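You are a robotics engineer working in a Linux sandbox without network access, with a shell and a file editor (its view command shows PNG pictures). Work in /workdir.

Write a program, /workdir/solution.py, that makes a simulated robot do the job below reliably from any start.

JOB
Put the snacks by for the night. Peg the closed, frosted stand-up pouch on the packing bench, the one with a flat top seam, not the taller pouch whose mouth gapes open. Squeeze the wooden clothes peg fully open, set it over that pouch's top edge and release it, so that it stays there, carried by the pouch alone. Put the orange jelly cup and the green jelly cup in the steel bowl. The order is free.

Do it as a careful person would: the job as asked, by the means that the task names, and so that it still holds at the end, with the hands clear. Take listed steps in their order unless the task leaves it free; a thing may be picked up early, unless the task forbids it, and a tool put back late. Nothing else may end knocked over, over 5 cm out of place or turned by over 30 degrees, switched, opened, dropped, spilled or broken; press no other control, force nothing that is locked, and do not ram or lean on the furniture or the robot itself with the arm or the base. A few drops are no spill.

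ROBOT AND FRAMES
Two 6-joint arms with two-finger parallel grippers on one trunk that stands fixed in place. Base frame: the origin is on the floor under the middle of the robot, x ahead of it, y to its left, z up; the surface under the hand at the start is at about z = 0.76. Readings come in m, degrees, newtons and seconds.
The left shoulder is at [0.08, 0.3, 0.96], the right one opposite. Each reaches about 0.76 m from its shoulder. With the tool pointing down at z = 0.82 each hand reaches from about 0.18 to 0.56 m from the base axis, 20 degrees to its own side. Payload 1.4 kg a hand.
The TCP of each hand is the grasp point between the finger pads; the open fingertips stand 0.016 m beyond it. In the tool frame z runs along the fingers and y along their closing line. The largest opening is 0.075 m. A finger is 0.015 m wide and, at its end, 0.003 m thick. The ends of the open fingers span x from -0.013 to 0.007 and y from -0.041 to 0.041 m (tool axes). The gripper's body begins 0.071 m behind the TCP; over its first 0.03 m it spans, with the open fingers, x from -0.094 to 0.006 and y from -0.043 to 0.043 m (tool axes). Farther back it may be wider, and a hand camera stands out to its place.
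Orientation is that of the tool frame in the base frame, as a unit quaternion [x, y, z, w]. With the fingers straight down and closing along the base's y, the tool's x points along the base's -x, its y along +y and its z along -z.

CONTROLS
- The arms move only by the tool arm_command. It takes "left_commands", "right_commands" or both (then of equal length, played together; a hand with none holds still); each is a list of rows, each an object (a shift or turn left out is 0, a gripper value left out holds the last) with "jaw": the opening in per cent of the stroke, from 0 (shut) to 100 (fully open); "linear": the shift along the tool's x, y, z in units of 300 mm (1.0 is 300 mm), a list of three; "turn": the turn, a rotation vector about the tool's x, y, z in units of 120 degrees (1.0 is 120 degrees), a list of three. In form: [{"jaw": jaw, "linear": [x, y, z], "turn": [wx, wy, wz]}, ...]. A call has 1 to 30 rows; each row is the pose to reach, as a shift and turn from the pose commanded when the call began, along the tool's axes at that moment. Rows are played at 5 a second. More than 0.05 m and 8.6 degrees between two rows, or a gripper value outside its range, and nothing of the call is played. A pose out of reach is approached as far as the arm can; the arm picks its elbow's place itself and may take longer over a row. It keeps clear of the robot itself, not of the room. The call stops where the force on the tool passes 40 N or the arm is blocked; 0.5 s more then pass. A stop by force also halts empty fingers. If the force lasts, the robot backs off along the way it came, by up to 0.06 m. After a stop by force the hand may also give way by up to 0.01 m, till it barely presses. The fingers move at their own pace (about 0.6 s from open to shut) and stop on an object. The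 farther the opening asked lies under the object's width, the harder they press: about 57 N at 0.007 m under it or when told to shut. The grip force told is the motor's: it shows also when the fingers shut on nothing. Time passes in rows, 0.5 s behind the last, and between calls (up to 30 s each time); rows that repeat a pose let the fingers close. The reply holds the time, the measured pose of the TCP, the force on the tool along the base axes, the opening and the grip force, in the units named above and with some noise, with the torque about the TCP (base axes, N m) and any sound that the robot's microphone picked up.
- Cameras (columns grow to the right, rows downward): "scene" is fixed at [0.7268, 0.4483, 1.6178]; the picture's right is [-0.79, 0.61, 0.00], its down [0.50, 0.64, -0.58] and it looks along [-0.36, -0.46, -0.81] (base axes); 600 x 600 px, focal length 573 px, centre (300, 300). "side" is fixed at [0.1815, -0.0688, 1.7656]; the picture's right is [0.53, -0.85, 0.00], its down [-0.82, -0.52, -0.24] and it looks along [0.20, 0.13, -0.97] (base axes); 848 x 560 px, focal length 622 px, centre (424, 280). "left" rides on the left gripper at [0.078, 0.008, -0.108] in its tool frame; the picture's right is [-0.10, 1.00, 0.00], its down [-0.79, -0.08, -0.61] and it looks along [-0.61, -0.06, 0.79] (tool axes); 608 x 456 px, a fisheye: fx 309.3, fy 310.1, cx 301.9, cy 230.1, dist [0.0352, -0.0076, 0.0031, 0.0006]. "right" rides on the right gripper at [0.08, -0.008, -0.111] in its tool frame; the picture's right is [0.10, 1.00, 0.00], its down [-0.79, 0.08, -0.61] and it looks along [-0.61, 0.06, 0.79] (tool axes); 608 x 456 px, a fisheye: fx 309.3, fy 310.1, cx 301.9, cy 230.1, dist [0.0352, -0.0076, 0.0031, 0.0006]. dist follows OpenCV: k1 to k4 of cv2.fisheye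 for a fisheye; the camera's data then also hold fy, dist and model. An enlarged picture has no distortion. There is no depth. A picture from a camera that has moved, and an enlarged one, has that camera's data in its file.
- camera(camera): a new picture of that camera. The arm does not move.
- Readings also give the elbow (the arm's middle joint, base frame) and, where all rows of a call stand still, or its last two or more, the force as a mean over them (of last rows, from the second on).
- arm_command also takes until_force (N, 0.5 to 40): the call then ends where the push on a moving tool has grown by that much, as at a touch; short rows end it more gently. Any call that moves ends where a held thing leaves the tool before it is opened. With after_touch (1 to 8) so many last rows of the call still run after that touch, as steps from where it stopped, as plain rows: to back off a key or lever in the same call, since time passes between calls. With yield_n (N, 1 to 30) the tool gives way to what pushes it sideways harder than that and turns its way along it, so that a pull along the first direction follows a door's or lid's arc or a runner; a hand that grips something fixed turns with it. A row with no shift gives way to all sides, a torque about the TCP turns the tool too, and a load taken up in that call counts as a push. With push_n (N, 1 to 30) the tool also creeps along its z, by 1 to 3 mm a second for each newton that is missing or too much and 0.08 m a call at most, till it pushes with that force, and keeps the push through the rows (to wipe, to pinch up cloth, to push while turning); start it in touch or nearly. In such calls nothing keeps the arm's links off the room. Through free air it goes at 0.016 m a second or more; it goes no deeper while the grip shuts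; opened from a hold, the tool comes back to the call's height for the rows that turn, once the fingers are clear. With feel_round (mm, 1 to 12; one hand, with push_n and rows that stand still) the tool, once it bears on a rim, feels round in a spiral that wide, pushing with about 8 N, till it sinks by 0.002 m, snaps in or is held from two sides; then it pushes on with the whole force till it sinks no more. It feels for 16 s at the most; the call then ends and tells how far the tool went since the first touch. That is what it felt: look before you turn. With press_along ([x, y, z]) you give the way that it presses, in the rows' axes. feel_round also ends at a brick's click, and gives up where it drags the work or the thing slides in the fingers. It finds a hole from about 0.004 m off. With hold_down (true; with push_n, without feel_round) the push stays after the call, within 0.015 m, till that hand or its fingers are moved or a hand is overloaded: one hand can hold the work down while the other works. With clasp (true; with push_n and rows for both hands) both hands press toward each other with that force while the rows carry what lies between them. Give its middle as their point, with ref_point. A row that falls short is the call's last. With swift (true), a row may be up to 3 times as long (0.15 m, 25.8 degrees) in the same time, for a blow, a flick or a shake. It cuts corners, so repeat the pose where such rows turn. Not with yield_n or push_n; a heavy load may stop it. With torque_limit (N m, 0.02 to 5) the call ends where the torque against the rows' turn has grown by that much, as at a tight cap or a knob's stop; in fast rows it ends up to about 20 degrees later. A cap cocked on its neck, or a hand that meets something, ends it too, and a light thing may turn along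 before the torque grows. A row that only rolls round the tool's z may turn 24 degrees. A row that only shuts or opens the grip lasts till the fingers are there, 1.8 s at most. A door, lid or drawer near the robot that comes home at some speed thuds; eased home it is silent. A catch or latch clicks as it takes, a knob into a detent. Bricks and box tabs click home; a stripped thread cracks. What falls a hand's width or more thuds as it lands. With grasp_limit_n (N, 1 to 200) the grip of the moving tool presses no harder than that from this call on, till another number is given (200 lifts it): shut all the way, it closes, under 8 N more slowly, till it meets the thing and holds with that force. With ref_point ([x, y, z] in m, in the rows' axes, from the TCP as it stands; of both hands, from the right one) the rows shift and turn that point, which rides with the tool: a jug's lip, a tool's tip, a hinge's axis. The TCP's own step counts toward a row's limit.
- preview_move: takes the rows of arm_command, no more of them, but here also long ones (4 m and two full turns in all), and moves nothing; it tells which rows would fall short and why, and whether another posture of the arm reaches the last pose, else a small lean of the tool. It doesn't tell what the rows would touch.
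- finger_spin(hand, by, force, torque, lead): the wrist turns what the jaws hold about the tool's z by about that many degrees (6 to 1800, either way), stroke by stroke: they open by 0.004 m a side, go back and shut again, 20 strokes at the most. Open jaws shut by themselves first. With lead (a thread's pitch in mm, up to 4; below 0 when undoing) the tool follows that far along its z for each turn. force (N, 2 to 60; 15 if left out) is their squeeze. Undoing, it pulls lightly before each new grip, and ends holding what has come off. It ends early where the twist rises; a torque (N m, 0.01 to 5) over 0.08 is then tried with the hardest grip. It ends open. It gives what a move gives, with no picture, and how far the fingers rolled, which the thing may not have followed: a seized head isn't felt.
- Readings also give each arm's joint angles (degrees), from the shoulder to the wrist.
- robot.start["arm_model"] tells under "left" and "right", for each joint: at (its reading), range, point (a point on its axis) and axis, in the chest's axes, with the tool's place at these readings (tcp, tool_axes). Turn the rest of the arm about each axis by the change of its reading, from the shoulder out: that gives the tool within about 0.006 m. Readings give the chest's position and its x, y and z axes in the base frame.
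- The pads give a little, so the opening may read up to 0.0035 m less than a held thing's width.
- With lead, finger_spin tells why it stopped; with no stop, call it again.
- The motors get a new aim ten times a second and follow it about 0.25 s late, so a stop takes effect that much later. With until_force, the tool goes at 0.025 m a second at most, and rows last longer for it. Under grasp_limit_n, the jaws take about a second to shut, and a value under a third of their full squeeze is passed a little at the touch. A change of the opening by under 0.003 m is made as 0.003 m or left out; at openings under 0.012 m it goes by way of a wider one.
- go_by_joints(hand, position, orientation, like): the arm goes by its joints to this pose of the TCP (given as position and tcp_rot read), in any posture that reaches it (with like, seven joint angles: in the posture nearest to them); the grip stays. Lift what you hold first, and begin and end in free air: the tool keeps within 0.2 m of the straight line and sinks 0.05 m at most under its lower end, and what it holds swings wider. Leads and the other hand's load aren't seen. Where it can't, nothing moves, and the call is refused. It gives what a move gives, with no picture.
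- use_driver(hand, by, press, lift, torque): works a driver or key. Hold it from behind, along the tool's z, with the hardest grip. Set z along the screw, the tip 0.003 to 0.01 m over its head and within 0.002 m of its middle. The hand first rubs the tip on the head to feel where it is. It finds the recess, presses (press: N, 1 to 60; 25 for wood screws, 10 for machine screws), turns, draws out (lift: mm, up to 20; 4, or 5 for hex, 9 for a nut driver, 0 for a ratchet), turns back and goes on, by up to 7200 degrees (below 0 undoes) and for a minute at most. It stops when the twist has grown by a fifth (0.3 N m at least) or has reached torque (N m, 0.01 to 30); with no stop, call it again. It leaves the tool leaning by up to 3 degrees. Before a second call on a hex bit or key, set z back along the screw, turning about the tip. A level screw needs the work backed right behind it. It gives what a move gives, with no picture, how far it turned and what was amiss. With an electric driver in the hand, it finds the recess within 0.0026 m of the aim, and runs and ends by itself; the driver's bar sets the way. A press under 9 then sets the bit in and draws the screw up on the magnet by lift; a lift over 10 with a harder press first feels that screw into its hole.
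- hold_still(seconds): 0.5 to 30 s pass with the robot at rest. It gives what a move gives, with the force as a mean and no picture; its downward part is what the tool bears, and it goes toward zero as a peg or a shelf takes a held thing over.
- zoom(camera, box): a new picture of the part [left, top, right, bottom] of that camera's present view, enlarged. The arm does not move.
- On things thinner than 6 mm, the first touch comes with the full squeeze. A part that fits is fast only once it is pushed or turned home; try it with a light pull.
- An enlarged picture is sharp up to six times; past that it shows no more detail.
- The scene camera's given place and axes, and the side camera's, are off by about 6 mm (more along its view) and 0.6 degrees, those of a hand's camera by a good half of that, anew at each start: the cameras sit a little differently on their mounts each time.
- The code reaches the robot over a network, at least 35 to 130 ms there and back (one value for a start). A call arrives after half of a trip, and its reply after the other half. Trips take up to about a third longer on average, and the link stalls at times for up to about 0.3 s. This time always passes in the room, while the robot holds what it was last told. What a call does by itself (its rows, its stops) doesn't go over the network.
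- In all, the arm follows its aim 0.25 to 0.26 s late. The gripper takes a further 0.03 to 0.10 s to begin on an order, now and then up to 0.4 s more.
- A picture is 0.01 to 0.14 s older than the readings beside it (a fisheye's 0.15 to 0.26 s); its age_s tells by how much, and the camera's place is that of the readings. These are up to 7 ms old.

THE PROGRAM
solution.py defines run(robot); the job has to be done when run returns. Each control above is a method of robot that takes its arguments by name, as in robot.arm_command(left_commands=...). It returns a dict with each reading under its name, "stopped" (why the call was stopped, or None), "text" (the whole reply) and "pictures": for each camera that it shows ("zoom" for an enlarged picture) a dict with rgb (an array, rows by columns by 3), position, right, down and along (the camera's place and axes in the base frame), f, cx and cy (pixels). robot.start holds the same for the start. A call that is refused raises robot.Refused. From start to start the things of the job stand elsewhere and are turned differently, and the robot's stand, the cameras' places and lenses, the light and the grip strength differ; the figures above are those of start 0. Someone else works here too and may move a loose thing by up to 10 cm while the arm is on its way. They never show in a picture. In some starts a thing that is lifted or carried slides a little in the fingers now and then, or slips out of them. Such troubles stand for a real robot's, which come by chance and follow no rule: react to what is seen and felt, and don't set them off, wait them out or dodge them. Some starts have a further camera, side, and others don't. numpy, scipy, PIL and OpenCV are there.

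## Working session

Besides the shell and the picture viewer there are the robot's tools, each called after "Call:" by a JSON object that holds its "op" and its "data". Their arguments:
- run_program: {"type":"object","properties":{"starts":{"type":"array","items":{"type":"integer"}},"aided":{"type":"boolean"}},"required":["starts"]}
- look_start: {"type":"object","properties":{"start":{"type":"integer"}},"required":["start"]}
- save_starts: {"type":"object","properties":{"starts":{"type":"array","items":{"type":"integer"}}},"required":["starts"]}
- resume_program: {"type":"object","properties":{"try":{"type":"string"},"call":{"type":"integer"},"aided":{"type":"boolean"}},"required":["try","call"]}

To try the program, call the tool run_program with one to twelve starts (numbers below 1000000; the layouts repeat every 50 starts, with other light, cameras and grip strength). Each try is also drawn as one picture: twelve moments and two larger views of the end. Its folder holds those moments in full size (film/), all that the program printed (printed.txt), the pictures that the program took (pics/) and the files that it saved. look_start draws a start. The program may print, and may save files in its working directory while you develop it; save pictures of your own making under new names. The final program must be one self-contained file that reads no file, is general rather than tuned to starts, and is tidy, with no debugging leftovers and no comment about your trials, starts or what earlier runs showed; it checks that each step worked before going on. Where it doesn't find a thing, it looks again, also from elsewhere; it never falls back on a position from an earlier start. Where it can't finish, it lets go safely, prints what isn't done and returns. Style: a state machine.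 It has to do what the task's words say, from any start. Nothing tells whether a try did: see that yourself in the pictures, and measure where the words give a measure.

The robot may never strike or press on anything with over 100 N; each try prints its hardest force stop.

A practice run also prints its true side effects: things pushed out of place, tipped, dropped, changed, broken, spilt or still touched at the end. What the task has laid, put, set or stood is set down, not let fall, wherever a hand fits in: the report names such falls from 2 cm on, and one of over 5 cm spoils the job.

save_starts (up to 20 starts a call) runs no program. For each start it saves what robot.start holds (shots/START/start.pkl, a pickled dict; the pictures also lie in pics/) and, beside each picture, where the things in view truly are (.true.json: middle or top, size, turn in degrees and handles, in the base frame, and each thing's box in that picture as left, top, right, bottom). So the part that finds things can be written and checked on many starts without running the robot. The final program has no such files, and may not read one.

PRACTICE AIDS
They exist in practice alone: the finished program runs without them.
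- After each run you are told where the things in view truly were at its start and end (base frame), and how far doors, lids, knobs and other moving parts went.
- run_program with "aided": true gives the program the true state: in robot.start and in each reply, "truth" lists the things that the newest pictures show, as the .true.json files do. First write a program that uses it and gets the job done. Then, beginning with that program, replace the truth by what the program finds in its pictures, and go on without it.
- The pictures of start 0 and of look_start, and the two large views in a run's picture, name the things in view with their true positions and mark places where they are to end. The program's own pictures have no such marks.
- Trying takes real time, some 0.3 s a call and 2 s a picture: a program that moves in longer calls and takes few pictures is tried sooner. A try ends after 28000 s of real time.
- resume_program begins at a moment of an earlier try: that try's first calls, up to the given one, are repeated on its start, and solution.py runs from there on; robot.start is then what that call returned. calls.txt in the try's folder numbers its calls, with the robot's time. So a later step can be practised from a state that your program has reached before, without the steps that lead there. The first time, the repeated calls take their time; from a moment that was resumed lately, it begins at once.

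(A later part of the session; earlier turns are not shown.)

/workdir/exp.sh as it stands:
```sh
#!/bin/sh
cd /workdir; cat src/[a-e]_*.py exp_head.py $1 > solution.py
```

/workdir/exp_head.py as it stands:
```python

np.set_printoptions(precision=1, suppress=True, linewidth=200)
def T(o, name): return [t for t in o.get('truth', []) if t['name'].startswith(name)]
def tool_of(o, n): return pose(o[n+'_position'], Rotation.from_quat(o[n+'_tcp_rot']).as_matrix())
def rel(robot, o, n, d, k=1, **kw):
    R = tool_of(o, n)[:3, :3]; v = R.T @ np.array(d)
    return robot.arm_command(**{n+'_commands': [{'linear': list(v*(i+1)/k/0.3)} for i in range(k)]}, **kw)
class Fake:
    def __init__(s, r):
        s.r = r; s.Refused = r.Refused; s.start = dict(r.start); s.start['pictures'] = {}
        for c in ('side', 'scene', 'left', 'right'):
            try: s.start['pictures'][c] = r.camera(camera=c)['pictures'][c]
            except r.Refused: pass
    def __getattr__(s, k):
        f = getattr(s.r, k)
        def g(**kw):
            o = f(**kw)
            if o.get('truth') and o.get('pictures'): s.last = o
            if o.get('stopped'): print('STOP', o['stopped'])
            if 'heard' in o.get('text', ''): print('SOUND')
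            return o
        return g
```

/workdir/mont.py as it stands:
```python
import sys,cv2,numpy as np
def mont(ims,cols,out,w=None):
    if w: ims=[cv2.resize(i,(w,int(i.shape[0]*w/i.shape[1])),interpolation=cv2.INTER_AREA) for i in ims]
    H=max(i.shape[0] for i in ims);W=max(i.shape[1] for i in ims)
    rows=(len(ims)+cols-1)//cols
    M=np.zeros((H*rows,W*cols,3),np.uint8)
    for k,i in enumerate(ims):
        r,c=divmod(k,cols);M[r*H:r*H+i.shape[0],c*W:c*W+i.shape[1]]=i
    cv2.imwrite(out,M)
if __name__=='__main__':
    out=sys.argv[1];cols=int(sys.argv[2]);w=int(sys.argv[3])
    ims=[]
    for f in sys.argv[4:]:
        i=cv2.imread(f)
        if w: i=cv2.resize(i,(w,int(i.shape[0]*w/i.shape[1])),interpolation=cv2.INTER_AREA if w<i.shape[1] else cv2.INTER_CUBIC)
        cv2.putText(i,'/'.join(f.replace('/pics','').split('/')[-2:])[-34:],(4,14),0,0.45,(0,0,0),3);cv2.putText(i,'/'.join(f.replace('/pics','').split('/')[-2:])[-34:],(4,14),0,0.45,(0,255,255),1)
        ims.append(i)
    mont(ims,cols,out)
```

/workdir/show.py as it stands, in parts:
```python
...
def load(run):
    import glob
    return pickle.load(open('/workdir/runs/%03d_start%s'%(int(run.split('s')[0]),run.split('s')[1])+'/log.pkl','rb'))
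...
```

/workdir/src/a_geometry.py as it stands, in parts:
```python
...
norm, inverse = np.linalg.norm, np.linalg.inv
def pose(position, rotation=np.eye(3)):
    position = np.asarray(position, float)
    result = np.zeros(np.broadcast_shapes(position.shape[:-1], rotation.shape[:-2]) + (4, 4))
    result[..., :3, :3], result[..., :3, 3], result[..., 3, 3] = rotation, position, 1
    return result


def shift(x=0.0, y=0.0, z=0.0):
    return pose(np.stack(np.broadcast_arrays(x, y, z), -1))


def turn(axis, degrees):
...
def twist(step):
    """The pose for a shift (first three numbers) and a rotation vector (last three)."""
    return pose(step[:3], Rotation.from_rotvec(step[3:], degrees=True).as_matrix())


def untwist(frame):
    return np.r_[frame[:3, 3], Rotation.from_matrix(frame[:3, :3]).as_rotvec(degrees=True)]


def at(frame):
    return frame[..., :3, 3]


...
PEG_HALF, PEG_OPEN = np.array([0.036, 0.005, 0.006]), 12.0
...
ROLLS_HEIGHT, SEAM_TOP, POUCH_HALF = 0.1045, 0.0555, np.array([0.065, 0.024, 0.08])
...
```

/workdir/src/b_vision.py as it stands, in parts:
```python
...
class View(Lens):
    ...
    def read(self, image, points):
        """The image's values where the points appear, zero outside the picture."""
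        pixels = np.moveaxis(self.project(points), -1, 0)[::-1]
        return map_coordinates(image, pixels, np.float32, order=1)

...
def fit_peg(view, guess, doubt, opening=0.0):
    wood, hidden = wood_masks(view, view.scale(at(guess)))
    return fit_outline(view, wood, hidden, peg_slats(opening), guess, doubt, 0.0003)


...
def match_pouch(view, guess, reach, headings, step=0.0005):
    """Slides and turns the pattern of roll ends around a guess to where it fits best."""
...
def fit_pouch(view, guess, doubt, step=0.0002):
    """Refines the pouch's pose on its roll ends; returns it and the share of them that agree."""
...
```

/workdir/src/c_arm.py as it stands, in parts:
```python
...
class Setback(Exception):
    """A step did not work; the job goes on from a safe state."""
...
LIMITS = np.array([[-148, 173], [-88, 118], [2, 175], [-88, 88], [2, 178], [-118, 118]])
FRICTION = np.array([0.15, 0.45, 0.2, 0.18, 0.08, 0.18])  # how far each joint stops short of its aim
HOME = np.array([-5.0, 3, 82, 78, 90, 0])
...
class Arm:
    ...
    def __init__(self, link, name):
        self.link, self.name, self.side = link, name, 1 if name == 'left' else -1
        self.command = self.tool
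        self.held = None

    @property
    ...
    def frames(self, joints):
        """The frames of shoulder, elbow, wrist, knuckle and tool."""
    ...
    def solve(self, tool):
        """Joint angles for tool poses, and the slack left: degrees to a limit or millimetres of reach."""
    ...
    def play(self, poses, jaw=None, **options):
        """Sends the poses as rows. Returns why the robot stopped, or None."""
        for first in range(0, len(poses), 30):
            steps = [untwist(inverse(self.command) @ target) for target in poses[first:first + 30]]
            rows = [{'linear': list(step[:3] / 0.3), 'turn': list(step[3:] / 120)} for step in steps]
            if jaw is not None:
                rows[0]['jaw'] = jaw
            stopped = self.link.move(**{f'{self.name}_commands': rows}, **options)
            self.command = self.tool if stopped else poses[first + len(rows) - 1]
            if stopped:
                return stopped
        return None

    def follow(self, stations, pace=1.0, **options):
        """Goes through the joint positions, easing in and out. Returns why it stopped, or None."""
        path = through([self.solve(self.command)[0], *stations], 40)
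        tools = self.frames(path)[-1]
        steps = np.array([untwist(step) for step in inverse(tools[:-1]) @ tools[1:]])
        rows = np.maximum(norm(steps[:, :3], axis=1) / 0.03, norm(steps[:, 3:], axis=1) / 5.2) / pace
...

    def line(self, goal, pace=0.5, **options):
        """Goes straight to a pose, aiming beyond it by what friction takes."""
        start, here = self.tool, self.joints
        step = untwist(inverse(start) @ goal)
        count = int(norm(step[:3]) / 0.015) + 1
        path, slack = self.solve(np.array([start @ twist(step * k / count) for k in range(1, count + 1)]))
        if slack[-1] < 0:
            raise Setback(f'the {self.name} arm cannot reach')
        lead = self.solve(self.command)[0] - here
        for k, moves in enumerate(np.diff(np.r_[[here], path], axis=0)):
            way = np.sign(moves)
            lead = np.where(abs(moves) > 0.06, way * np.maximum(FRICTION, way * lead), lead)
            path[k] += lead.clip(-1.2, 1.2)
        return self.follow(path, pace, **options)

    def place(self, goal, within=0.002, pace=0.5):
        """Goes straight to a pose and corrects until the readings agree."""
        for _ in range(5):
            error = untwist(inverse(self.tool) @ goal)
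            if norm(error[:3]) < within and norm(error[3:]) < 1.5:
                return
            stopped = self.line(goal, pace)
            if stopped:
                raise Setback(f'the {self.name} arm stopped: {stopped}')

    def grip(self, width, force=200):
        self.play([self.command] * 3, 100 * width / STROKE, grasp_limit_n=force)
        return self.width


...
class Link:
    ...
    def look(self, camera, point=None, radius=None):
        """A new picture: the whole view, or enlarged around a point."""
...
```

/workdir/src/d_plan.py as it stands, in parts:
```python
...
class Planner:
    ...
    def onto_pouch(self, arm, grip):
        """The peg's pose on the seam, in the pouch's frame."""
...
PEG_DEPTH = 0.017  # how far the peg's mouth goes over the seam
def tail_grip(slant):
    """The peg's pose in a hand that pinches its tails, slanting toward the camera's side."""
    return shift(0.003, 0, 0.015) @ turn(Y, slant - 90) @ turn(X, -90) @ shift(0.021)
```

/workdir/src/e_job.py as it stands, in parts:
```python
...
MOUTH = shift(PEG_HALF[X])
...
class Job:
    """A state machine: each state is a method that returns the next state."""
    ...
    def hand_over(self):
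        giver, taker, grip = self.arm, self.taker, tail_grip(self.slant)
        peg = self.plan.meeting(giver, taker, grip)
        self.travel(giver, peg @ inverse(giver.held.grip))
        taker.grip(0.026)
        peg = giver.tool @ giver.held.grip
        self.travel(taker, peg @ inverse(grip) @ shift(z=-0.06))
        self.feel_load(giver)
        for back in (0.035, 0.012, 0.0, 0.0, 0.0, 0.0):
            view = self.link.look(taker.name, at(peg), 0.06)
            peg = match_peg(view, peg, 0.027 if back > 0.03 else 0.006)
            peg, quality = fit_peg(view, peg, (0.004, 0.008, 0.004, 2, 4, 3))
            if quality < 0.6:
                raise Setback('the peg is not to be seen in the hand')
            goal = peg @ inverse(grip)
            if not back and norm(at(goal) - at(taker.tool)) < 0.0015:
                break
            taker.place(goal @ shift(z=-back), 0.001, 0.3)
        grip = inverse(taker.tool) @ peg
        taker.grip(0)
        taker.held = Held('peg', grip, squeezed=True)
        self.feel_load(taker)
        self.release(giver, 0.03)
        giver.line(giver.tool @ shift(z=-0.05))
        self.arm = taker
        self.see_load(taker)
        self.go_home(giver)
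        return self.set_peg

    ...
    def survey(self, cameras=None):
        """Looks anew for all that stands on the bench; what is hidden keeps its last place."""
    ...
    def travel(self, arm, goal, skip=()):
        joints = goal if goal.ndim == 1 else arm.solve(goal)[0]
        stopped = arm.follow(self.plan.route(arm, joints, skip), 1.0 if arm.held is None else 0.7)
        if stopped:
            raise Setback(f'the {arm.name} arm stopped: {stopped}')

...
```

```bash
cd /workdir && python3 - <<'EOF'
import re
p='src/d_plan.py'; s=open(p).read(); s=s.replace("turn(X, -90) @ shift(0.021)","turn(X, -90) @ shift(0.013)"); open(p,'w').write(s)
p='src/e_job.py'; s=open(p).read(); s=s.replace("taker.grip(0)\n","taker.grip(0, 28)\n"); open(p,'w').write(s)
EOF
cat > e6.py <<'EOF'
import pickle
class Spy(Fake):
    def __init__(s, r): s.r = r; s.Refused = r.Refused; s.start = r.start
class J(Job):
    def set_peg(self):
        arm = self.arm
        self.survey()
        merit, seat = self.plan.onto_pouch(arm, arm.held.grip)
        tool = self.places['pouch'] @ seat @ inverse(arm.held.grip)
        self.travel(arm, shift(z=PEG_DEPTH + 0.02) @ tool)
        view = self.link.look(arm.name, (at(self.places['pouch']) + at(arm.tool @ arm.held.grip)) / 2, 0.075)
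        pouch = match_pouch(view, self.places['pouch'], 0.03, range(-8, 9, 2))
        pouch, quality = fit_pouch(view, pouch, (0.005, 0.005, 0.008, 3, 3, 3))
        arm.place(shift(z=PEG_DEPTH + 0.008) @ pouch @ seat @ inverse(arm.held.grip), 0.001)
        pickle.dump(dict(pouch=pouch, grip=arm.held.grip, offsets=self.link.offsets, gains=self.link.gains, seat=seat, arm=arm.name), open('state.pkl', 'wb'))
        print(quality, seat)
def run(robot):
    j = J(Spy(robot)); j.todo = ['peg']; j.run()
EOF
./exp.sh e6.py
```

```text
(no output)
```

Call:
{"op": "run_program", "data": {"starts": [0], "aided": true}}

```text
start 0: the program ran to its end; ended at 87 s after 59 calls; force stops 0; side effects: peg is still touched; peg jaw is still touched; picture: runs/019_start0/film.png
truly, at the start (base frame, m): clothes peg jaw middle [0.34, 0.041, 0.769], turned to -0.0 degrees (shut 0.0, open 12.0); clothes peg middle [0.34, 0.036, 0.763], turned 86.0 degrees; green wafer roll pouch middle [0.479, 0.111, 0.84], turned -2.0 degrees; jelly cup middle [0.464, 0.33, 0.771], turned -63.0 degrees; steel mixing bowl middle [0.628, -0.046, 0.805], turned 6.0 degrees; jelly cup middle [0.389, -0.115, 0.771], turned -42.0 degrees; sealer timer dial middle [0.561, -0.365, 0.791], turned to 0.0 degrees (shut 0.0, open 240.0); memo pad middle [0.579, 0.33, 0.764], turned -110.0 degrees; clear wrapper middle [0.621, 0.361, 0.76], its own corners [[0.588, 0.399, 0.76], [0.58, 0.33, 0.76], [0.655, 0.322, 0.76], [0.662, 0.391, 0.76]], 100% lying open; sealer arm middle [0.713, -0.37, 0.902], turned to -0.0 degrees (shut 0.0, open 20.0); heat sealer middle [0.73, -0.37, 0.809], turned -90.0 degrees; tea carton flap middle [0.727, 0.212, 0.768], turned to 52.0 degrees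 (shut 0.0, open 88.0); foil tea packet middle [0.795, 0.217, 0.77], turned 94.0 degrees; tea carton middle [0.793, 0.217, 0.772], turned 94.0 degrees
truly, at the end (base frame, m): clothes peg jaw middle [0.468, 0.115, 0.959], turned to 12.0 degrees (shut 0.0, open 12.0); clothes peg middle [0.468, 0.108, 0.963], turned -127.0 degrees; green wafer roll pouch middle [0.479, 0.111, 0.84], turned -2.0 degrees; jelly cup middle [0.464, 0.33, 0.771], turned -63.0 degrees; steel mixing bowl middle [0.628, -0.046, 0.805], turned 6.0 degrees; jelly cup middle [0.389, -0.115, 0.771], turned -42.0 degrees; memo pad middle [0.579, 0.33, 0.764], turned -110.0 degrees; sealer timer dial middle [0.561, -0.365, 0.791], turned to 0.0 degrees (shut 0.0, open 240.0); tea carton flap middle [0.727, 0.212, 0.768], turned to 52.0 degrees (shut 0.0, open 88.0); clear wrapper middle [0.621, 0.361, 0.76], its own corners [[0.588, 0.399, 0.76], [0.58, 0.33, 0.76], [0.655, 0.322, 0.76], [0.662, 0.391, 0.76]], 100% lying open; sealer arm middle [0.713, -0.37, 0.902], turned to -0.0 degrees (shut 0.0, open 20.0); foil tea packet middle [0.795, 0.217, 0.77], turned 94.0 degrees; tea carton middle [0.793, 0.217, 0.772], turned 94.0 degrees
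truly, parts that move: clothes peg jaw turns from 0 (shut) to 12 (open) degrees: -0 at the start, -0 to 12 on the way, 12 at the end; sealer timer dial turns from 0 (shut) to 240 (open) degrees: 0 at the start, 0 to 0 on the way, 0 at the end; sealer arm turns from 0 (shut) to 20 (open) degrees: -0 at the start, -0 to -0 on the way, -0 at the end; tea carton flap turns from 0 (shut) to 88 (open) degrees: 52 at the start, 52 to 52 on the way, 52 at the end
SOUND
1.0 [[ 0.  -1.   0.  -0. ]
 [ 0.   0.   1.  -0. ]
 [-1.   0.   0.   0.1]
 [ 0.   0.   0.   1. ]]
not done: peg
```

```bash
cd /workdir && tail -2 runs/019_start0/calls.txt && cat >> exp_head.py <<'EOF'
import pickle
class Probe:
    def __init__(s, robot, run):
        s.robot = Fake(robot); s.job = Job(s.robot); s.L = s.job.link
        d = pickle.load(open(f'/workdir/runs/{run}/state.pkl', 'rb')); s.L.offsets, s.L.gains, s.pouch, s.grip = d['offsets'], d['gains'], d['pouch'], d['grip']
        s.arm = s.job.arms[d['arm']]
    def see(s, tag=''):
        arm = s.arm
        view = s.L.look(arm.name, at(arm.tool @ s.grip @ shift(0.028)), 0.06)
        s.pouch, q = fit_pouch(view, match_pouch(view, s.pouch, 0.01, range(-4, 5, 2)), (0.005, 0.005, 0.008, 3, 3, 3))
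        peg, q2 = fit_peg(view, arm.tool @ s.grip, (0.001, 0.001, 0.001, 0.5, 2, 1), PEG_OPEN)
        if q2 > 0.6: s.grip = inverse(arm.tool) @ peg
        p = at(inverse(s.pouch) @ peg @ MOUTH) - [0, 0, SEAM_TOP]
        if tag: print(tag, p * 1000, f'{q:.2f} {q2:.2f}', arm.width, [np.round(np.array(t.get('pivot', t['centre'])) * 1000).astype(int).tolist() for t in T(s.robot.last, 'clothes peg jaw') + T(s.robot.last, 'green')], [t.get('tilt') for t in T(s.robot.last, 'green')])
        return p
    def go(s, goal, tol=(0.003, 0.0004, 0.0015), n=5, pace=0.3):
        for i in range(n):
            p = s.see(); miss = np.array(goal) - p
            if (abs(miss) < tol).all(): break
            s.arm.line(pose(s.pouch[:3, :3] @ miss) @ s.arm.tool, pace)
        return p
EOF
cat > e7.py <<'EOF'
def run(robot):
    P = Probe(robot, '019_start0')
    x = -0.01
    for dy in (0.001, 0.002, 0.003, 0.004, 0.0, -0.001, -0.002, 0.005):
        p = P.go((x, dy, 0.003))
        print(f'hover {p * 1000}', end=' ')
        P.arm.line(shift(z=-0.005) @ P.arm.tool, 0.15); p = P.see(); print(p * 1000, end=' ')
        P.arm.line(shift(z=-0.005) @ P.arm.tool, 0.15); p = P.see('->')
        P.arm.line(shift(z=0.004 - p[2]) @ P.arm.tool, 0.15)
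        if P.arm.width < 0.002: break
EOF
./exp.sh e7.py
```

```text
58 85.7 s arm_command
59 86.7 s arm_command
```

Call:
{"op": "resume_program", "data": {"try": "019_start0", "call": 59, "aided": true}}

```text
start 0: the program ran to its end; ended at 204 s after 124 calls; force stops 0; side effects: peg is still touched; peg jaw is still touched; picture: runs/020_start0/film.png
truly, at the start (base frame, m): clothes peg jaw middle [0.34, 0.041, 0.769], turned to -0.0 degrees (shut 0.0, open 12.0); clothes peg middle [0.34, 0.036, 0.763], turned 86.0 degrees; green wafer roll pouch middle [0.479, 0.111, 0.84], turned -2.0 degrees; jelly cup middle [0.464, 0.33, 0.771], turned -63.0 degrees; steel mixing bowl middle [0.628, -0.046, 0.805], turned 6.0 degrees; jelly cup middle [0.389, -0.115, 0.771], turned -42.0 degrees; sealer timer dial middle [0.561, -0.365, 0.791], turned to 0.0 degrees (shut 0.0, open 240.0); memo pad middle [0.579, 0.33, 0.764], turned -110.0 degrees; clear wrapper middle [0.621, 0.361, 0.76], its own corners [[0.588, 0.399, 0.76], [0.58, 0.33, 0.76], [0.655, 0.322, 0.76], [0.662, 0.391, 0.76]], 100% lying open; sealer arm middle [0.713, -0.37, 0.902], turned to -0.0 degrees (shut 0.0, open 20.0); heat sealer middle [0.73, -0.37, 0.809], turned -90.0 degrees; tea carton flap middle [0.727, 0.212, 0.768], turned to 52.0 degrees (shut 0.0, open 88.0); foil tea packet middle [0.795, 0.217, 0.77], turned 94.0 degrees; tea carton middle [0.793, 0.217, 0.772], turned 94.0 degrees
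truly, at the end (base frame, m): clothes peg jaw middle [0.449, 0.136, 0.945], turned to 12.0 degrees (shut 0.0, open 12.0); clothes peg middle [0.447, 0.13, 0.951], turned -60.0 degrees; green wafer roll pouch middle [0.48, 0.115, 0.841], turned -11.0 degrees; jelly cup middle [0.464, 0.33, 0.771], turned -63.0 degrees; steel mixing bowl middle [0.628, -0.046, 0.805], turned 6.0 degrees; jelly cup middle [0.389, -0.115, 0.771], turned -42.0 degrees; memo pad middle [0.579, 0.33, 0.764], turned -110.0 degrees; sealer timer dial middle [0.561, -0.365, 0.791], turned to 0.0 degrees (shut 0.0, open 240.0); clear wrapper middle [0.621, 0.361, 0.76], its own corners [[0.588, 0.399, 0.76], [0.58, 0.33, 0.76], [0.655, 0.322, 0.76], [0.662, 0.391, 0.76]], 100% lying open; tea carton flap middle [0.727, 0.212, 0.768], turned to 52.0 degrees (shut 0.0, open 88.0); sealer arm middle [0.713, -0.37, 0.902], turned to -0.0 degrees (shut 0.0, open 20.0); foil tea packet middle [0.795, 0.217, 0.77], turned 94.0 degrees; tea carton middle [0.793, 0.217, 0.772], turned 94.0 degrees
truly, parts that move: clothes peg jaw turns from 0 (shut) to 12 (open) degrees: -0 at the start, -0 to 12 on the way, 12 at the end; sealer timer dial turns from 0 (shut) to 240 (open) degrees: 0 at the start, 0 to 0 on the way, 0 at the end; sealer arm turns from 0 (shut) to 20 (open) degrees: -0 at the start, -0 to -0 on the way, -0 at the end; tea carton flap turns from 0 (shut) to 88 (open) degrees: 52 at the start, 52 to 52 on the way, 52 at the end
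hover [-8.8  2.2  3.1] [-9.1  1.8  0.8] -> [-9.3  1.4 -3.8] 1.00 0.71 0.0085 [[471, 113, 953], [479, 111, 840]] [0]
hover [-8.5  0.6  6.3] [-8.5  4.9  2.1] -> [-7.   3.9 -0. ] 0.88 0.73 0.0083 [[476, 117, 956], [479, 111, 840]] [0]
hover [-9.   2.6  7.8] [-9.5  2.7  0.6] -> [-6.7  2.1 -2. ] 0.75 0.70 0.0083 [[469, 115, 956], [479, 110, 840]] [1]
hover [-10.    6.    2.9] [-4.4  3.3  1.5] -> [-6.6  3.9 -0.3] 0.62 0.78 0.0083 [[470, 119, 955], [479, 111, 840]] [0]
hover [-5.6  1.1  6.8] [-6.8  2.6  7.5] -> [-5.8  2.2  2.3] 0.56 0.84 0.0083 [[469, 118, 958], [479, 111, 840]] [0]
hover [-3.6 -1.9  7.8] [-10.    0.4   5.3] -> [-7.1 -0.1  1.1] 0.62 0.77 0.0083 [[464, 117, 952], [479, 111, 840]] [0]
hover [-8.1 -0.9  7.2] [-9.9 -0.3  1.5] -> [-9.6  0.5  4.2] 0.75 0.76 0.0083 [[455, 111, 948], [481, 107, 841]] [3]
hover [-6.6  2.5  6.3] [-7.3  2.4  4.2] -> [-6.9  1.6  1.3] 0.75 0.53 0.0083 [[447, 133, 945], [481, 116, 841]] [3]
```

```bash
cd /workdir && R=runs/020_start0; F=($(ls $R/pics/*zoom.png | tail -60)); echo ${#F[@]}; python3 mont.py v/a.png 3 620 $(ls runs/019_start0/pics/*zoom.png | tail -1) ${F[0]} ${F[6]} ${F[12]} ${F[20]} ${F[34]}
```

```text
56
```

View /workdir/v/a.png

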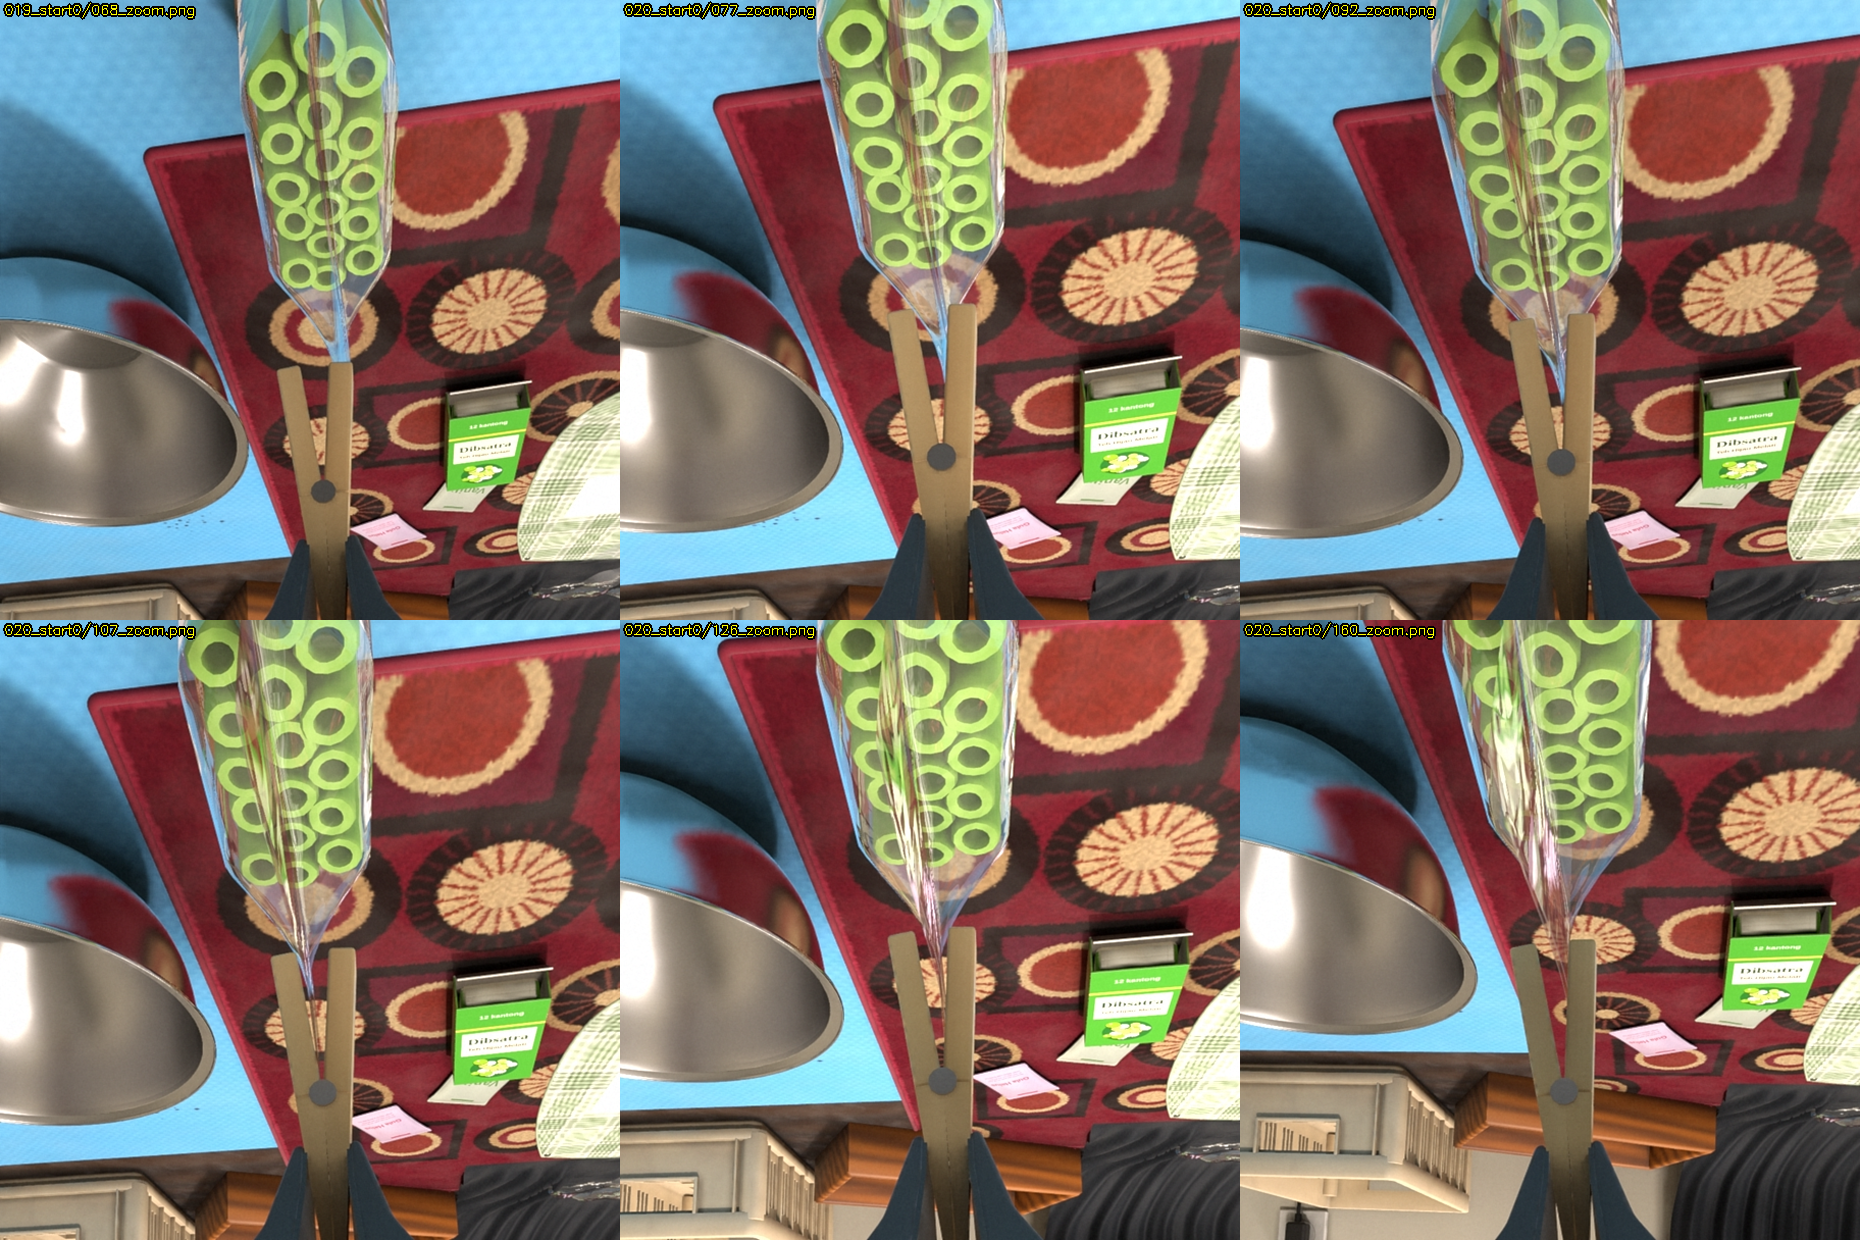

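```bash
cd /workdir && python3 - <<'EOF'
s=open('exp_head.py').read()
s=s.replace("        s.arm = s.job.arms[d['arm']]\n","        s.arm = s.job.arms[d['arm']]; s.R = s.arm.tool[:3, :3]; s.P0 = s.pouch.copy()\n")
s=s.replace("match_pouch(view, s.pouch, 0.01, range(-4, 5, 2)), (0.005, 0.005, 0.008, 3, 3, 3))","match_pouch(view, s.P0, 0.012, [0]), (0.005, 0.005, 0.003, 0.15, 0.5, 1))")
s=s.replace("s.arm.line(pose(s.pouch[:3, :3] @ miss) @ s.arm.tool, pace)","s.move(miss, pace)")
s+='''
    def move(s, miss, pace=0.3):
        m = s.grip @ MOUTH
        goal = at(s.arm.tool @ m) + s.pouch[:3, :3] @ miss
        s.arm.line(pose(goal - s.R @ at(m), s.R), pace)
'''
open('exp_head.py','w').write(s)
EOF
cat > e7.py <<'EOF'
def run(robot):
    P = Probe(robot, '019_start0')
    x = -0.01
    for dy in (0.001, 0.002, 0.003, 0.0, -0.001, 0.004, 0.0015):
        p = P.go((x, dy, 0.003))
        print(f'hover {p * 1000}', end=' ')
        P.move([x - p[0], dy - p[1], -0.005], 0.15); p = P.see(); print(p * 1000, end=' ')
        P.move([x - p[0], dy - p[1], -0.005], 0.15); p = P.see('->')
        if dy == 0.0015: break
        P.move([0, 0, 0.004 - p[2]], 0.15)
        if P.arm.width < 0.002: return
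    for i in range(5):
        P.move([x - p[0], dy - p[1], -0.004], 0.15); p = P.see('->')
    for w in (0.01, 0.013, 0.016, 0.03):
        P.arm.grip(w); P.see(f'open {w}')
    P.arm.line(P.arm.tool @ shift(z=-0.03)); P.see('back')
    robot.hold_still(seconds=3); P.see('end')
EOF
./exp.sh e7.py
```

```text
(no output)
```

Call:
{"op": "resume_program", "data": {"try": "019_start0", "call": 59, "aided": true}}

```text
start 0: the program ran to its end; ended at 205 s after 124 calls; force stops 0; side effects: peg was dropped, not set down; picture: runs/021_start0/film.png
truly, at the start (base frame, m): clothes peg jaw middle [0.34, 0.041, 0.769], turned to -0.0 degrees (shut 0.0, open 12.0); clothes peg middle [0.34, 0.036, 0.763], turned 86.0 degrees; green wafer roll pouch middle [0.479, 0.111, 0.84], turned -2.0 degrees; jelly cup middle [0.464, 0.33, 0.771], turned -63.0 degrees; steel mixing bowl middle [0.628, -0.046, 0.805], turned 6.0 degrees; jelly cup middle [0.389, -0.115, 0.771], turned -42.0 degrees; sealer timer dial middle [0.561, -0.365, 0.791], turned to 0.0 degrees (shut 0.0, open 240.0); memo pad middle [0.579, 0.33, 0.764], turned -110.0 degrees; clear wrapper middle [0.621, 0.361, 0.76], its own corners [[0.588, 0.399, 0.76], [0.58, 0.33, 0.76], [0.655, 0.322, 0.76], [0.662, 0.391, 0.76]], 100% lying open; sealer arm middle [0.713, -0.37, 0.902], turned to -0.0 degrees (shut 0.0, open 20.0); heat sealer middle [0.73, -0.37, 0.809], turned -90.0 degrees; tea carton flap middle [0.727, 0.212, 0.768], turned to 52.0 degrees (shut 0.0, open 88.0); foil tea packet middle [0.795, 0.217, 0.77], turned 94.0 degrees; tea carton middle [0.793, 0.217, 0.772], turned 94.0 degrees
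truly, at the end (base frame, m): clothes peg jaw middle [0.514, 0.139, 0.765], turned to -0.0 degrees (shut 0.0, open 12.0); clothes peg middle [0.516, 0.147, 0.765], turned -45.0 degrees; green wafer roll pouch middle [0.479, 0.111, 0.839]; jelly cup middle [0.464, 0.33, 0.771], turned -63.0 degrees; steel mixing bowl middle [0.628, -0.046, 0.805], turned 6.0 degrees; jelly cup middle [0.389, -0.115, 0.771], turned -42.0 degrees; memo pad middle [0.579, 0.33, 0.764], turned -110.0 degrees; sealer timer dial middle [0.561, -0.365, 0.791], turned to 0.0 degrees (shut 0.0, open 240.0); tea carton flap middle [0.727, 0.212, 0.768], turned to 52.0 degrees (shut 0.0, open 88.0); clear wrapper middle [0.621, 0.361, 0.76], its own corners [[0.588, 0.399, 0.76], [0.58, 0.33, 0.76], [0.655, 0.322, 0.76], [0.662, 0.391, 0.76]], 100% lying open; sealer arm middle [0.713, -0.37, 0.902], turned to -0.0 degrees (shut 0.0, open 20.0); foil tea packet middle [0.795, 0.217, 0.77], turned 94.0 degrees; tea carton middle [0.793, 0.217, 0.772], turned 94.0 degrees
truly, parts that move: clothes peg jaw turns from 0 (shut) to 12 (open) degrees: -0 at the start, -0 to 12 on the way, -0 at the end; sealer timer dial turns from 0 (shut) to 240 (open) degrees: 0 at the start, 0 to 0 on the way, 0 at the end; sealer arm turns from 0 (shut) to 20 (open) degrees: -0 at the start, -0 to -0 on the way, -0 at the end; tea carton flap turns from 0 (shut) to 88 (open) degrees: 52 at the start, 52 to 52 on the way, 52 at the end
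hover [-6.3  0.5  5.1] [-11.8  -1.1   1.9] -> [-11.4   0.9   1. ] 0.94 0.70 0.0083 [[473, 112, 957], [479, 111, 840]] [0]
hover [-10.4   1.6   6.9] [-6.1 -0.3  4.8] -> [-9.5  1.6  0.9] 0.94 0.68 0.0083 [[478, 112, 956], [479, 111, 840]] [0]
hover [-7.8  3.1  3.2] [-9.7  2.7 -1.5] -> [-8.8  2.1 -1.6] 0.94 0.67 0.0083 [[479, 113, 954], [479, 111, 840]] [0]
hover [-10.7   0.4   1.6] [-9.  -0.1  1.5] -> [-8.7  0.2  1.8] 0.88 0.65 0.0083 [[480, 111, 956], [479, 111, 840]] [0]
hover [-8.7 -2.7  4.4] [-4.9 -2.8  2.7] -> [-6.  -0.4  2.9] 0.94 0.76 0.0083 [[482, 110, 956], [479, 111, 840]] [0]
hover [-9.4  5.8  4.1] [-9.5  2.2  3. ] -> [-10.2   2.4   1.3] 0.94 0.77 0.0083 [[481, 114, 952], [479, 112, 840]] [0]
hover [-8.2  2.   4.4] [-10.3   1.1  -1.7] -> [-10.7   1.1  -1.4] 0.94 0.66 0.0083 [[481, 112, 949], [479, 111, 840]] [0]
-> [-8.7  1.  -4.6] 0.94 0.65 0.0083 [[482, 111, 947], [479, 110, 840]] [1]
-> [-6.8  1.2 -6.3] 0.94 0.65 0.0083 [[484, 111, 945], [479, 110, 840]] [1]
-> [-5.9  1.3 -7.4] 1.00 0.65 0.0083 [[484, 112, 945], [479, 110, 840]] [0]
-> [-6.4  1.4 -6.5] 1.00 0.63 0.0083 [[484, 112, 945], [479, 111, 840]] [0]
-> [-7.3  1.2 -6.1] 1.00 0.66 0.0083 [[484, 112, 945], [479, 111, 840]] [0]
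SOUND
open 0.01 [-8.3  1.5 -5.6] 0.94 0.36 0.0103 [[513, 144, 765], [479, 111, 839]] [None]
open 0.013 [-8.1  1.6 -6.7] 0.94 0.36 0.0132 [[513, 144, 765], [479, 111, 839]] [None]
open 0.016 [-8.4  1.5 -8. ] 0.94 0.41 0.0163 [[513, 144, 765], [479, 111, 839]] [None]
open 0.03 [-8.1  1.3 -6.8] 0.94 0.36 0.0302 [[513, 144, 765], [479, 111, 839]] [None]
back [-24.5   2.   17.9] 0.94 0.32 0.0302 [[513, 144, 765], [479, 111, 839]] [None]
end [-24.3   2.4  17.5] 0.94 0.30 0.0302 [[513, 144, 765], [479, 111, 839]] [None]
```

```bash
cd /workdir && python3 - <<'EOF'
p='src/c_arm.py'; s=open(p).read()
s=s.replace("FRICTION = np.array([0.15, 0.45, 0.2, 0.18, 0.08, 0.18])  # how far each joint stops short of its aim",
"PLAY = np.array([0.15, 0.5, 0.22, 0.19, 0.1, 0.2])  # how far each joint stops short of its aim")
s=s.replace("""        self.command = self.tool
        self.held = None
""","""        self.command, self.lead = self.tool, np.zeros(6)  # lead: how far the aim is into each joint's play
        self.held = None
""")
s=s.replace("""            self.command = self.tool if stopped else poses[first + len(rows) - 1]
            if stopped:
                return stopped
        return None
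""","""            if stopped:
                self.command, self.lead = self.tool, np.zeros(6)
                return stopped
            aims = np.array([self.command, *poses[first:first + 30]])
            for change in np.diff(self.solve(aims)[0], axis=0):
                self.lead = np.clip(self.lead + change, -PLAY, PLAY)
            self.command = aims[-1]
        return None
""")
a=s.index("    def line(self"); b=s.index("    def place(self")
s=s[:a]+'''    def advance(self, changes, pace=0.5, **options):
        """Turns the joints by a series of changes, aiming farther by the play of those that reverse."""
        aims, lead = [self.solve(self.command)[0]], self.lead
        for change in changes:
            slack = np.where(abs(change) > 0.005, np.sign(change) * PLAY - lead, 0)
            aims += [aims[-1] + slack, aims[-1] + slack + change]
            lead = lead + slack
        return self.follow(aims[1:], pace, **options)

    def line(self, goal, pace=0.5, **options):
        """Goes straight to a pose."""
        start = self.tool
        step = untwist(inverse(start) @ goal)
        count = int(norm(step[:3]) / 0.015) + 1
        path, slack = self.solve(np.array([start @ twist(step * k / count) for k in range(count + 1)]))
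        if slack[-1] < 0:
            raise Setback(f'the {self.name} arm cannot reach')
        return self.advance(np.diff(path, axis=0) * (np.ptp(path, axis=0) > 0.07), pace, **options)

    def creep(self, point, rise, across, shove):
        """Moves a point of the tool up and along a level direction; the wrist alone makes the latter."""
        here = self.joints
        change = self.solve(shift(z=rise) @ self.tool)[0] - here
        spots = at(self.frames(here + np.r_[np.zeros((1, 6)), 0.1 * np.eye(6)])[-1] @ point)
        effect = (spots[1:] - spots[0]) @ across / 0.1 * [0, 0, 0, 1, 1, 0]
        effect[abs(effect) < 0.45 * abs(effect).max()] = 0
        return self.advance([change + shove * effect / (effect @ effect)], 0.2)

'''+s[b:]
open(p,'w').write(s)
EOF
cat > e7.py <<'EOF'
def run(robot):
    P = Probe(robot, '019_start0'); arm = P.arm
    arm.line(shift(z=0.025) @ arm.tool)
    def step(dz, dy):
        q0 = arm.joints; c0 = arm.solve(arm.command)[0]
        arm.creep(P.grip @ MOUTH, dz, P.pouch[:3, Y], dy)
        p = P.see()
        print(f'dz {dz*1000:.1f} dy {dy*1000:.1f} ->', p * 1000, np.round(arm.solve(arm.command)[0] - c0, 2).tolist(), np.round(arm.joints - q0, 2).tolist())
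        return p
    p = P.see('start')
    for dz in (-0.008, -0.004, -0.004, 0, 0, -0.004, -0.003):
        p = step(dz, 0.0013 - p[1] if abs(0.0013 - p[1]) > 0.0002 else 0)
    for dy in (0.001, 0.001, -0.001, -0.001, 0.0005, -0.0005): p = step(0, dy)
    p = step(0.008, 0); p = step(-0.004, 0); p = step(-0.004, 0)
EOF
./exp.sh e7.py
```

```text
(no output)
```

Call:
{"op": "resume_program", "data": {"try": "019_start0", "call": 59, "aided": true}}

```text
start 0: the program ran to its end; ended at 118 s after 38 calls; force stops 0; side effects: peg is still touched; peg jaw is still touched; picture: runs/022_start0/film.png
truly, at the start (base frame, m): clothes peg jaw middle [0.34, 0.041, 0.769], turned to -0.0 degrees (shut 0.0, open 12.0); clothes peg middle [0.34, 0.036, 0.763], turned 86.0 degrees; green wafer roll pouch middle [0.479, 0.111, 0.84], turned -2.0 degrees; jelly cup middle [0.464, 0.33, 0.771], turned -63.0 degrees; steel mixing bowl middle [0.628, -0.046, 0.805], turned 6.0 degrees; jelly cup middle [0.389, -0.115, 0.771], turned -42.0 degrees; sealer timer dial middle [0.561, -0.365, 0.791], turned to 0.0 degrees (shut 0.0, open 240.0); memo pad middle [0.579, 0.33, 0.764], turned -110.0 degrees; clear wrapper middle [0.621, 0.361, 0.76], its own corners [[0.588, 0.399, 0.76], [0.58, 0.33, 0.76], [0.655, 0.322, 0.76], [0.662, 0.391, 0.76]], 100% lying open; sealer arm middle [0.713, -0.37, 0.902], turned to -0.0 degrees (shut 0.0, open 20.0); heat sealer middle [0.73, -0.37, 0.809], turned -90.0 degrees; tea carton flap middle [0.727, 0.212, 0.768], turned to 52.0 degrees (shut 0.0, open 88.0); foil tea packet middle [0.795, 0.217, 0.77], turned 94.0 degrees; tea carton middle [0.793, 0.217, 0.772], turned 94.0 degrees
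truly, at the end (base frame, m): clothes peg jaw middle [0.47, 0.116, 0.969], turned to 12.0 degrees (shut 0.0, open 12.0); clothes peg middle [0.47, 0.109, 0.974], turned -118.0 degrees; green wafer roll pouch middle [0.479, 0.111, 0.84], turned -2.0 degrees; jelly cup middle [0.464, 0.33, 0.771], turned -63.0 degrees; steel mixing bowl middle [0.628, -0.046, 0.805], turned 6.0 degrees; jelly cup middle [0.389, -0.115, 0.771], turned -42.0 degrees; memo pad middle [0.579, 0.33, 0.764], turned -110.0 degrees; sealer timer dial middle [0.561, -0.365, 0.791], turned to 0.0 degrees (shut 0.0, open 240.0); tea carton flap middle [0.727, 0.212, 0.768], turned to 52.0 degrees (shut 0.0, open 88.0); clear wrapper middle [0.621, 0.361, 0.76], its own corners [[0.588, 0.399, 0.76], [0.58, 0.33, 0.76], [0.655, 0.322, 0.76], [0.662, 0.391, 0.76]], 100% lying open; sealer arm middle [0.713, -0.37, 0.902], turned to -0.0 degrees (shut 0.0, open 20.0); foil tea packet middle [0.795, 0.217, 0.77], turned 94.0 degrees; tea carton middle [0.793, 0.217, 0.772], turned 94.0 degrees
truly, parts that move: clothes peg jaw turns from 0 (shut) to 12 (open) degrees: -0 at the start, -0 to 12 on the way, 12 at the end; sealer timer dial turns from 0 (shut) to 240 (open) degrees: 0 at the start, 0 to 0 on the way, 0 at the end; sealer arm turns from 0 (shut) to 20 (open) degrees: -0 at the start, -0 to -0 on the way, -0 at the end; tea carton flap turns from 0 (shut) to 88 (open) degrees: 52 at the start, 52 to 52 on the way, 52 at the end
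start [-12.    1.1  35. ] 0.62 0.73 0.0085 [[470, 112, 991], [479, 111, 840]] [0]
dz -8.0 dy 0.0 -> [-13.2   1.1  29.4] [0.0, -1.22, 2.56, -2.28, 0.0, 0.0] [0.01, -0.4, 1.81, -1.57, -0.01, 0.11]
dz -4.0 dy 0.2 -> [-14.5   1.1  25.4] [0.0, -0.09, 1.03, -0.92, 0.14, 0.0] [-0.0, -0.04, 0.96, -0.93, -0.0, -0.0]
dz -4.0 dy 0.0 -> [-14.6   1.2  21.6] [0.0, -0.08, 1.01, -0.94, 0.0, 0.0] [-0.02, -0.02, 1.06, -1.04, -0.01, -0.02]
dz 0.0 dy 0.0 -> [-15.8   1.2  21.3] [0.0, -0.0, 0.0, 0.0, 0.0, 0.0] [-0.01, -0.01, 0.02, -0.01, -0.01, -0.01]
dz 0.0 dy 0.0 -> [-17.4   1.2  21. ] [0.0, 0.0, 0.0, 0.0, 0.0, 0.0] [-0.01, -0.01, 0.01, 0.01, 0.03, 0.1]
dz -4.0 dy 0.0 -> [-18.5   1.5  16.4] [0.0, -0.06, 0.99, -0.93, 0.0, 0.0] [0.02, 0.08, 0.83, -0.74, 0.03, -0.08]
dz -3.0 dy -0.2 -> [-18.8   1.6  14.8] [0.0, -0.03, 0.73, -0.72, -0.25, 0.0] [0.04, -0.24, 1.01, -0.9, 0.08, -0.0]
dz 0.0 dy 1.0 -> [-19.    1.9  14.3] [0.0, 0.0, -0.0, 0.51, 0.41, 0.0] [-0.08, 0.07, -0.08, 0.13, -0.1, -0.03]
dz 0.0 dy 1.0 -> [-18.9   2.2  14. ] [0.0, -0.0, 0.0, 0.13, 0.21, 0.0] [-0.02, -0.12, 0.09, 0.04, 0.02, 0.09]
dz 0.0 dy -1.0 -> [-18.8   2.4  14. ] [0.0, 0.0, 0.0, -0.51, -0.41, 0.0] [0.03, 0.0, -0.01, 0.01, 0.02, 0.03]
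dz 0.0 dy -1.0 -> [-19.4   2.3  14.6] [-0.0, -0.0, 0.0, -0.13, -0.21, -0.0] [0.06, -0.05, 0.07, -0.01, 0.0, -0.06]
dz 0.0 dy 0.5 -> [-19.5   2.3  14.5] [0.0, -0.0, 0.0, 0.44, 0.3, 0.0] [-0.1, 0.05, -0.08, 0.03, -0.02, 0.03]
dz 0.0 dy -0.5 -> [-19.6   1.8  14.9] [0.0, -0.0, 0.0, -0.44, -0.3, 0.0] [0.04, -0.04, 0.11, -0.36, -0.01, -0.11]
dz 8.0 dy 0.0 -> [-20.5   0.7  24.2] [0.0, 1.11, -2.4, 2.23, 0.0, 0.0] [0.02, -0.02, -1.96, 1.76, -0.21, 0.18]
dz -4.0 dy 0.0 -> [-21.4   0.9  22.4] [0.0, -1.06, 1.43, -1.31, 0.0, -0.0] [-0.12, -0.0, 0.28, -0.3, -0.07, -0.11]
dz -4.0 dy 0.0 -> [-21.3   0.9  19.3] [0.0, -0.06, 0.99, -0.93, 0.0, -0.0] [0.07, -0.11, 1.17, -1.04, 0.04, 0.06]
```

```bash
cd /workdir && cat > e8.py <<'EOF'
def run(robot):
    P = Probe(robot, '019_start0'); arm = P.arm
    arm.line(shift(z=0.035) @ arm.tool)
    out = []
    for j, d in ((4, 0.15), (3, 0.12), (5, 0.2), (0, 0.1), (1, 0.2), (2, 0.12)):
        q0 = arm.joints; p0 = at(arm.tool); e = np.eye(6)[j]
        J = (at(arm.frames(q0 + 0.1 * e)[-1]) - at(arm.frames(q0)[-1])) / 0.1
        c = 0; row = []
        for s in [1] * 9 + [-1] * 13 + [1] * 4:
            c += s * d
            arm.follow([arm.solve(arm.command)[0] + s * d * e], 0.2)
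            row.append(f"{c:.2f}:{(at(arm.tool) - p0) @ J / (J @ J):.2f}")
        out.append(f'j{j+1} {norm(J)*1000:.1f}mm/deg ' + ' '.join(row))
    open('out.txt', 'w').write('\n'.join(out))
EOF
./exp.sh e8.py
```

```text
(no output)
```

Call:
{"op": "resume_program", "data": {"try": "019_start0", "call": 59}}

```text
start 0: the program ran to its end; ended at 245 s after 161 calls; force stops 0; side effects: peg is still touched; peg jaw is still touched; picture: runs/023_start0/film.png
truly, at the start (base frame, m): clothes peg jaw middle [0.34, 0.041, 0.769], turned to -0.0 degrees (shut 0.0, open 12.0); clothes peg middle [0.34, 0.036, 0.763], turned 86.0 degrees; green wafer roll pouch middle [0.479, 0.111, 0.84], turned -2.0 degrees; jelly cup middle [0.464, 0.33, 0.771], turned -63.0 degrees; steel mixing bowl middle [0.628, -0.046, 0.805], turned 6.0 degrees; jelly cup middle [0.389, -0.115, 0.771], turned -42.0 degrees; sealer timer dial middle [0.561, -0.365, 0.791], turned to 0.0 degrees (shut 0.0, open 240.0); memo pad middle [0.579, 0.33, 0.764], turned -110.0 degrees; clear wrapper middle [0.621, 0.361, 0.76], its own corners [[0.588, 0.399, 0.76], [0.58, 0.33, 0.76], [0.655, 0.322, 0.76], [0.662, 0.391, 0.76]], 100% lying open; sealer arm middle [0.713, -0.37, 0.902], turned to -0.0 degrees (shut 0.0, open 20.0); heat sealer middle [0.73, -0.37, 0.809], turned -90.0 degrees; tea carton flap middle [0.727, 0.212, 0.768], turned to 52.0 degrees (shut 0.0, open 88.0); foil tea packet middle [0.795, 0.217, 0.77], turned 94.0 degrees; tea carton middle [0.793, 0.217, 0.772], turned 94.0 degrees
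truly, at the end (base frame, m): clothes peg jaw middle [0.471, 0.116, 0.998], turned to 12.0 degrees (shut 0.0, open 12.0); clothes peg middle [0.471, 0.109, 1.003], turned -115.0 degrees; green wafer roll pouch middle [0.479, 0.111, 0.84], turned -2.0 degrees; jelly cup middle [0.464, 0.33, 0.771], turned -63.0 degrees; steel mixing bowl middle [0.628, -0.046, 0.805], turned 6.0 degrees; jelly cup middle [0.389, -0.115, 0.771], turned -42.0 degrees; sealer timer dial middle [0.561, -0.365, 0.791], turned to 0.0 degrees (shut 0.0, open 240.0); memo pad middle [0.579, 0.33, 0.764], turned -110.0 degrees; tea carton flap middle [0.727, 0.212, 0.768], turned to 52.0 degrees (shut 0.0, open 88.0); sealer arm middle [0.713, -0.37, 0.902], turned to -0.0 degrees (shut 0.0, open 20.0); clear wrapper middle [0.621, 0.361, 0.76], its own corners [[0.588, 0.399, 0.76], [0.58, 0.33, 0.76], [0.655, 0.322, 0.76], [0.662, 0.391, 0.76]], 100% lying open; foil tea packet middle [0.795, 0.217, 0.77], turned 94.0 degrees; tea carton middle [0.793, 0.217, 0.772], turned 94.0 degrees
truly, parts that move: clothes peg jaw turns from 0 (shut) to 12 (open) degrees: -0 at the start, -0 to 12 on the way, 12 at the end; sealer timer dial turns from 0 (shut) to 240 (open) degrees: 0 at the start, 0 to 0 on the way, 0 at the end; sealer arm turns from 0 (shut) to 20 (open) degrees: -0 at the start, -0 to -0 on the way, -0 at the end; tea carton flap turns from 0 (shut) to 88 (open) degrees: 52 at the start, 52 to 52 on the way, 52 at the end
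```

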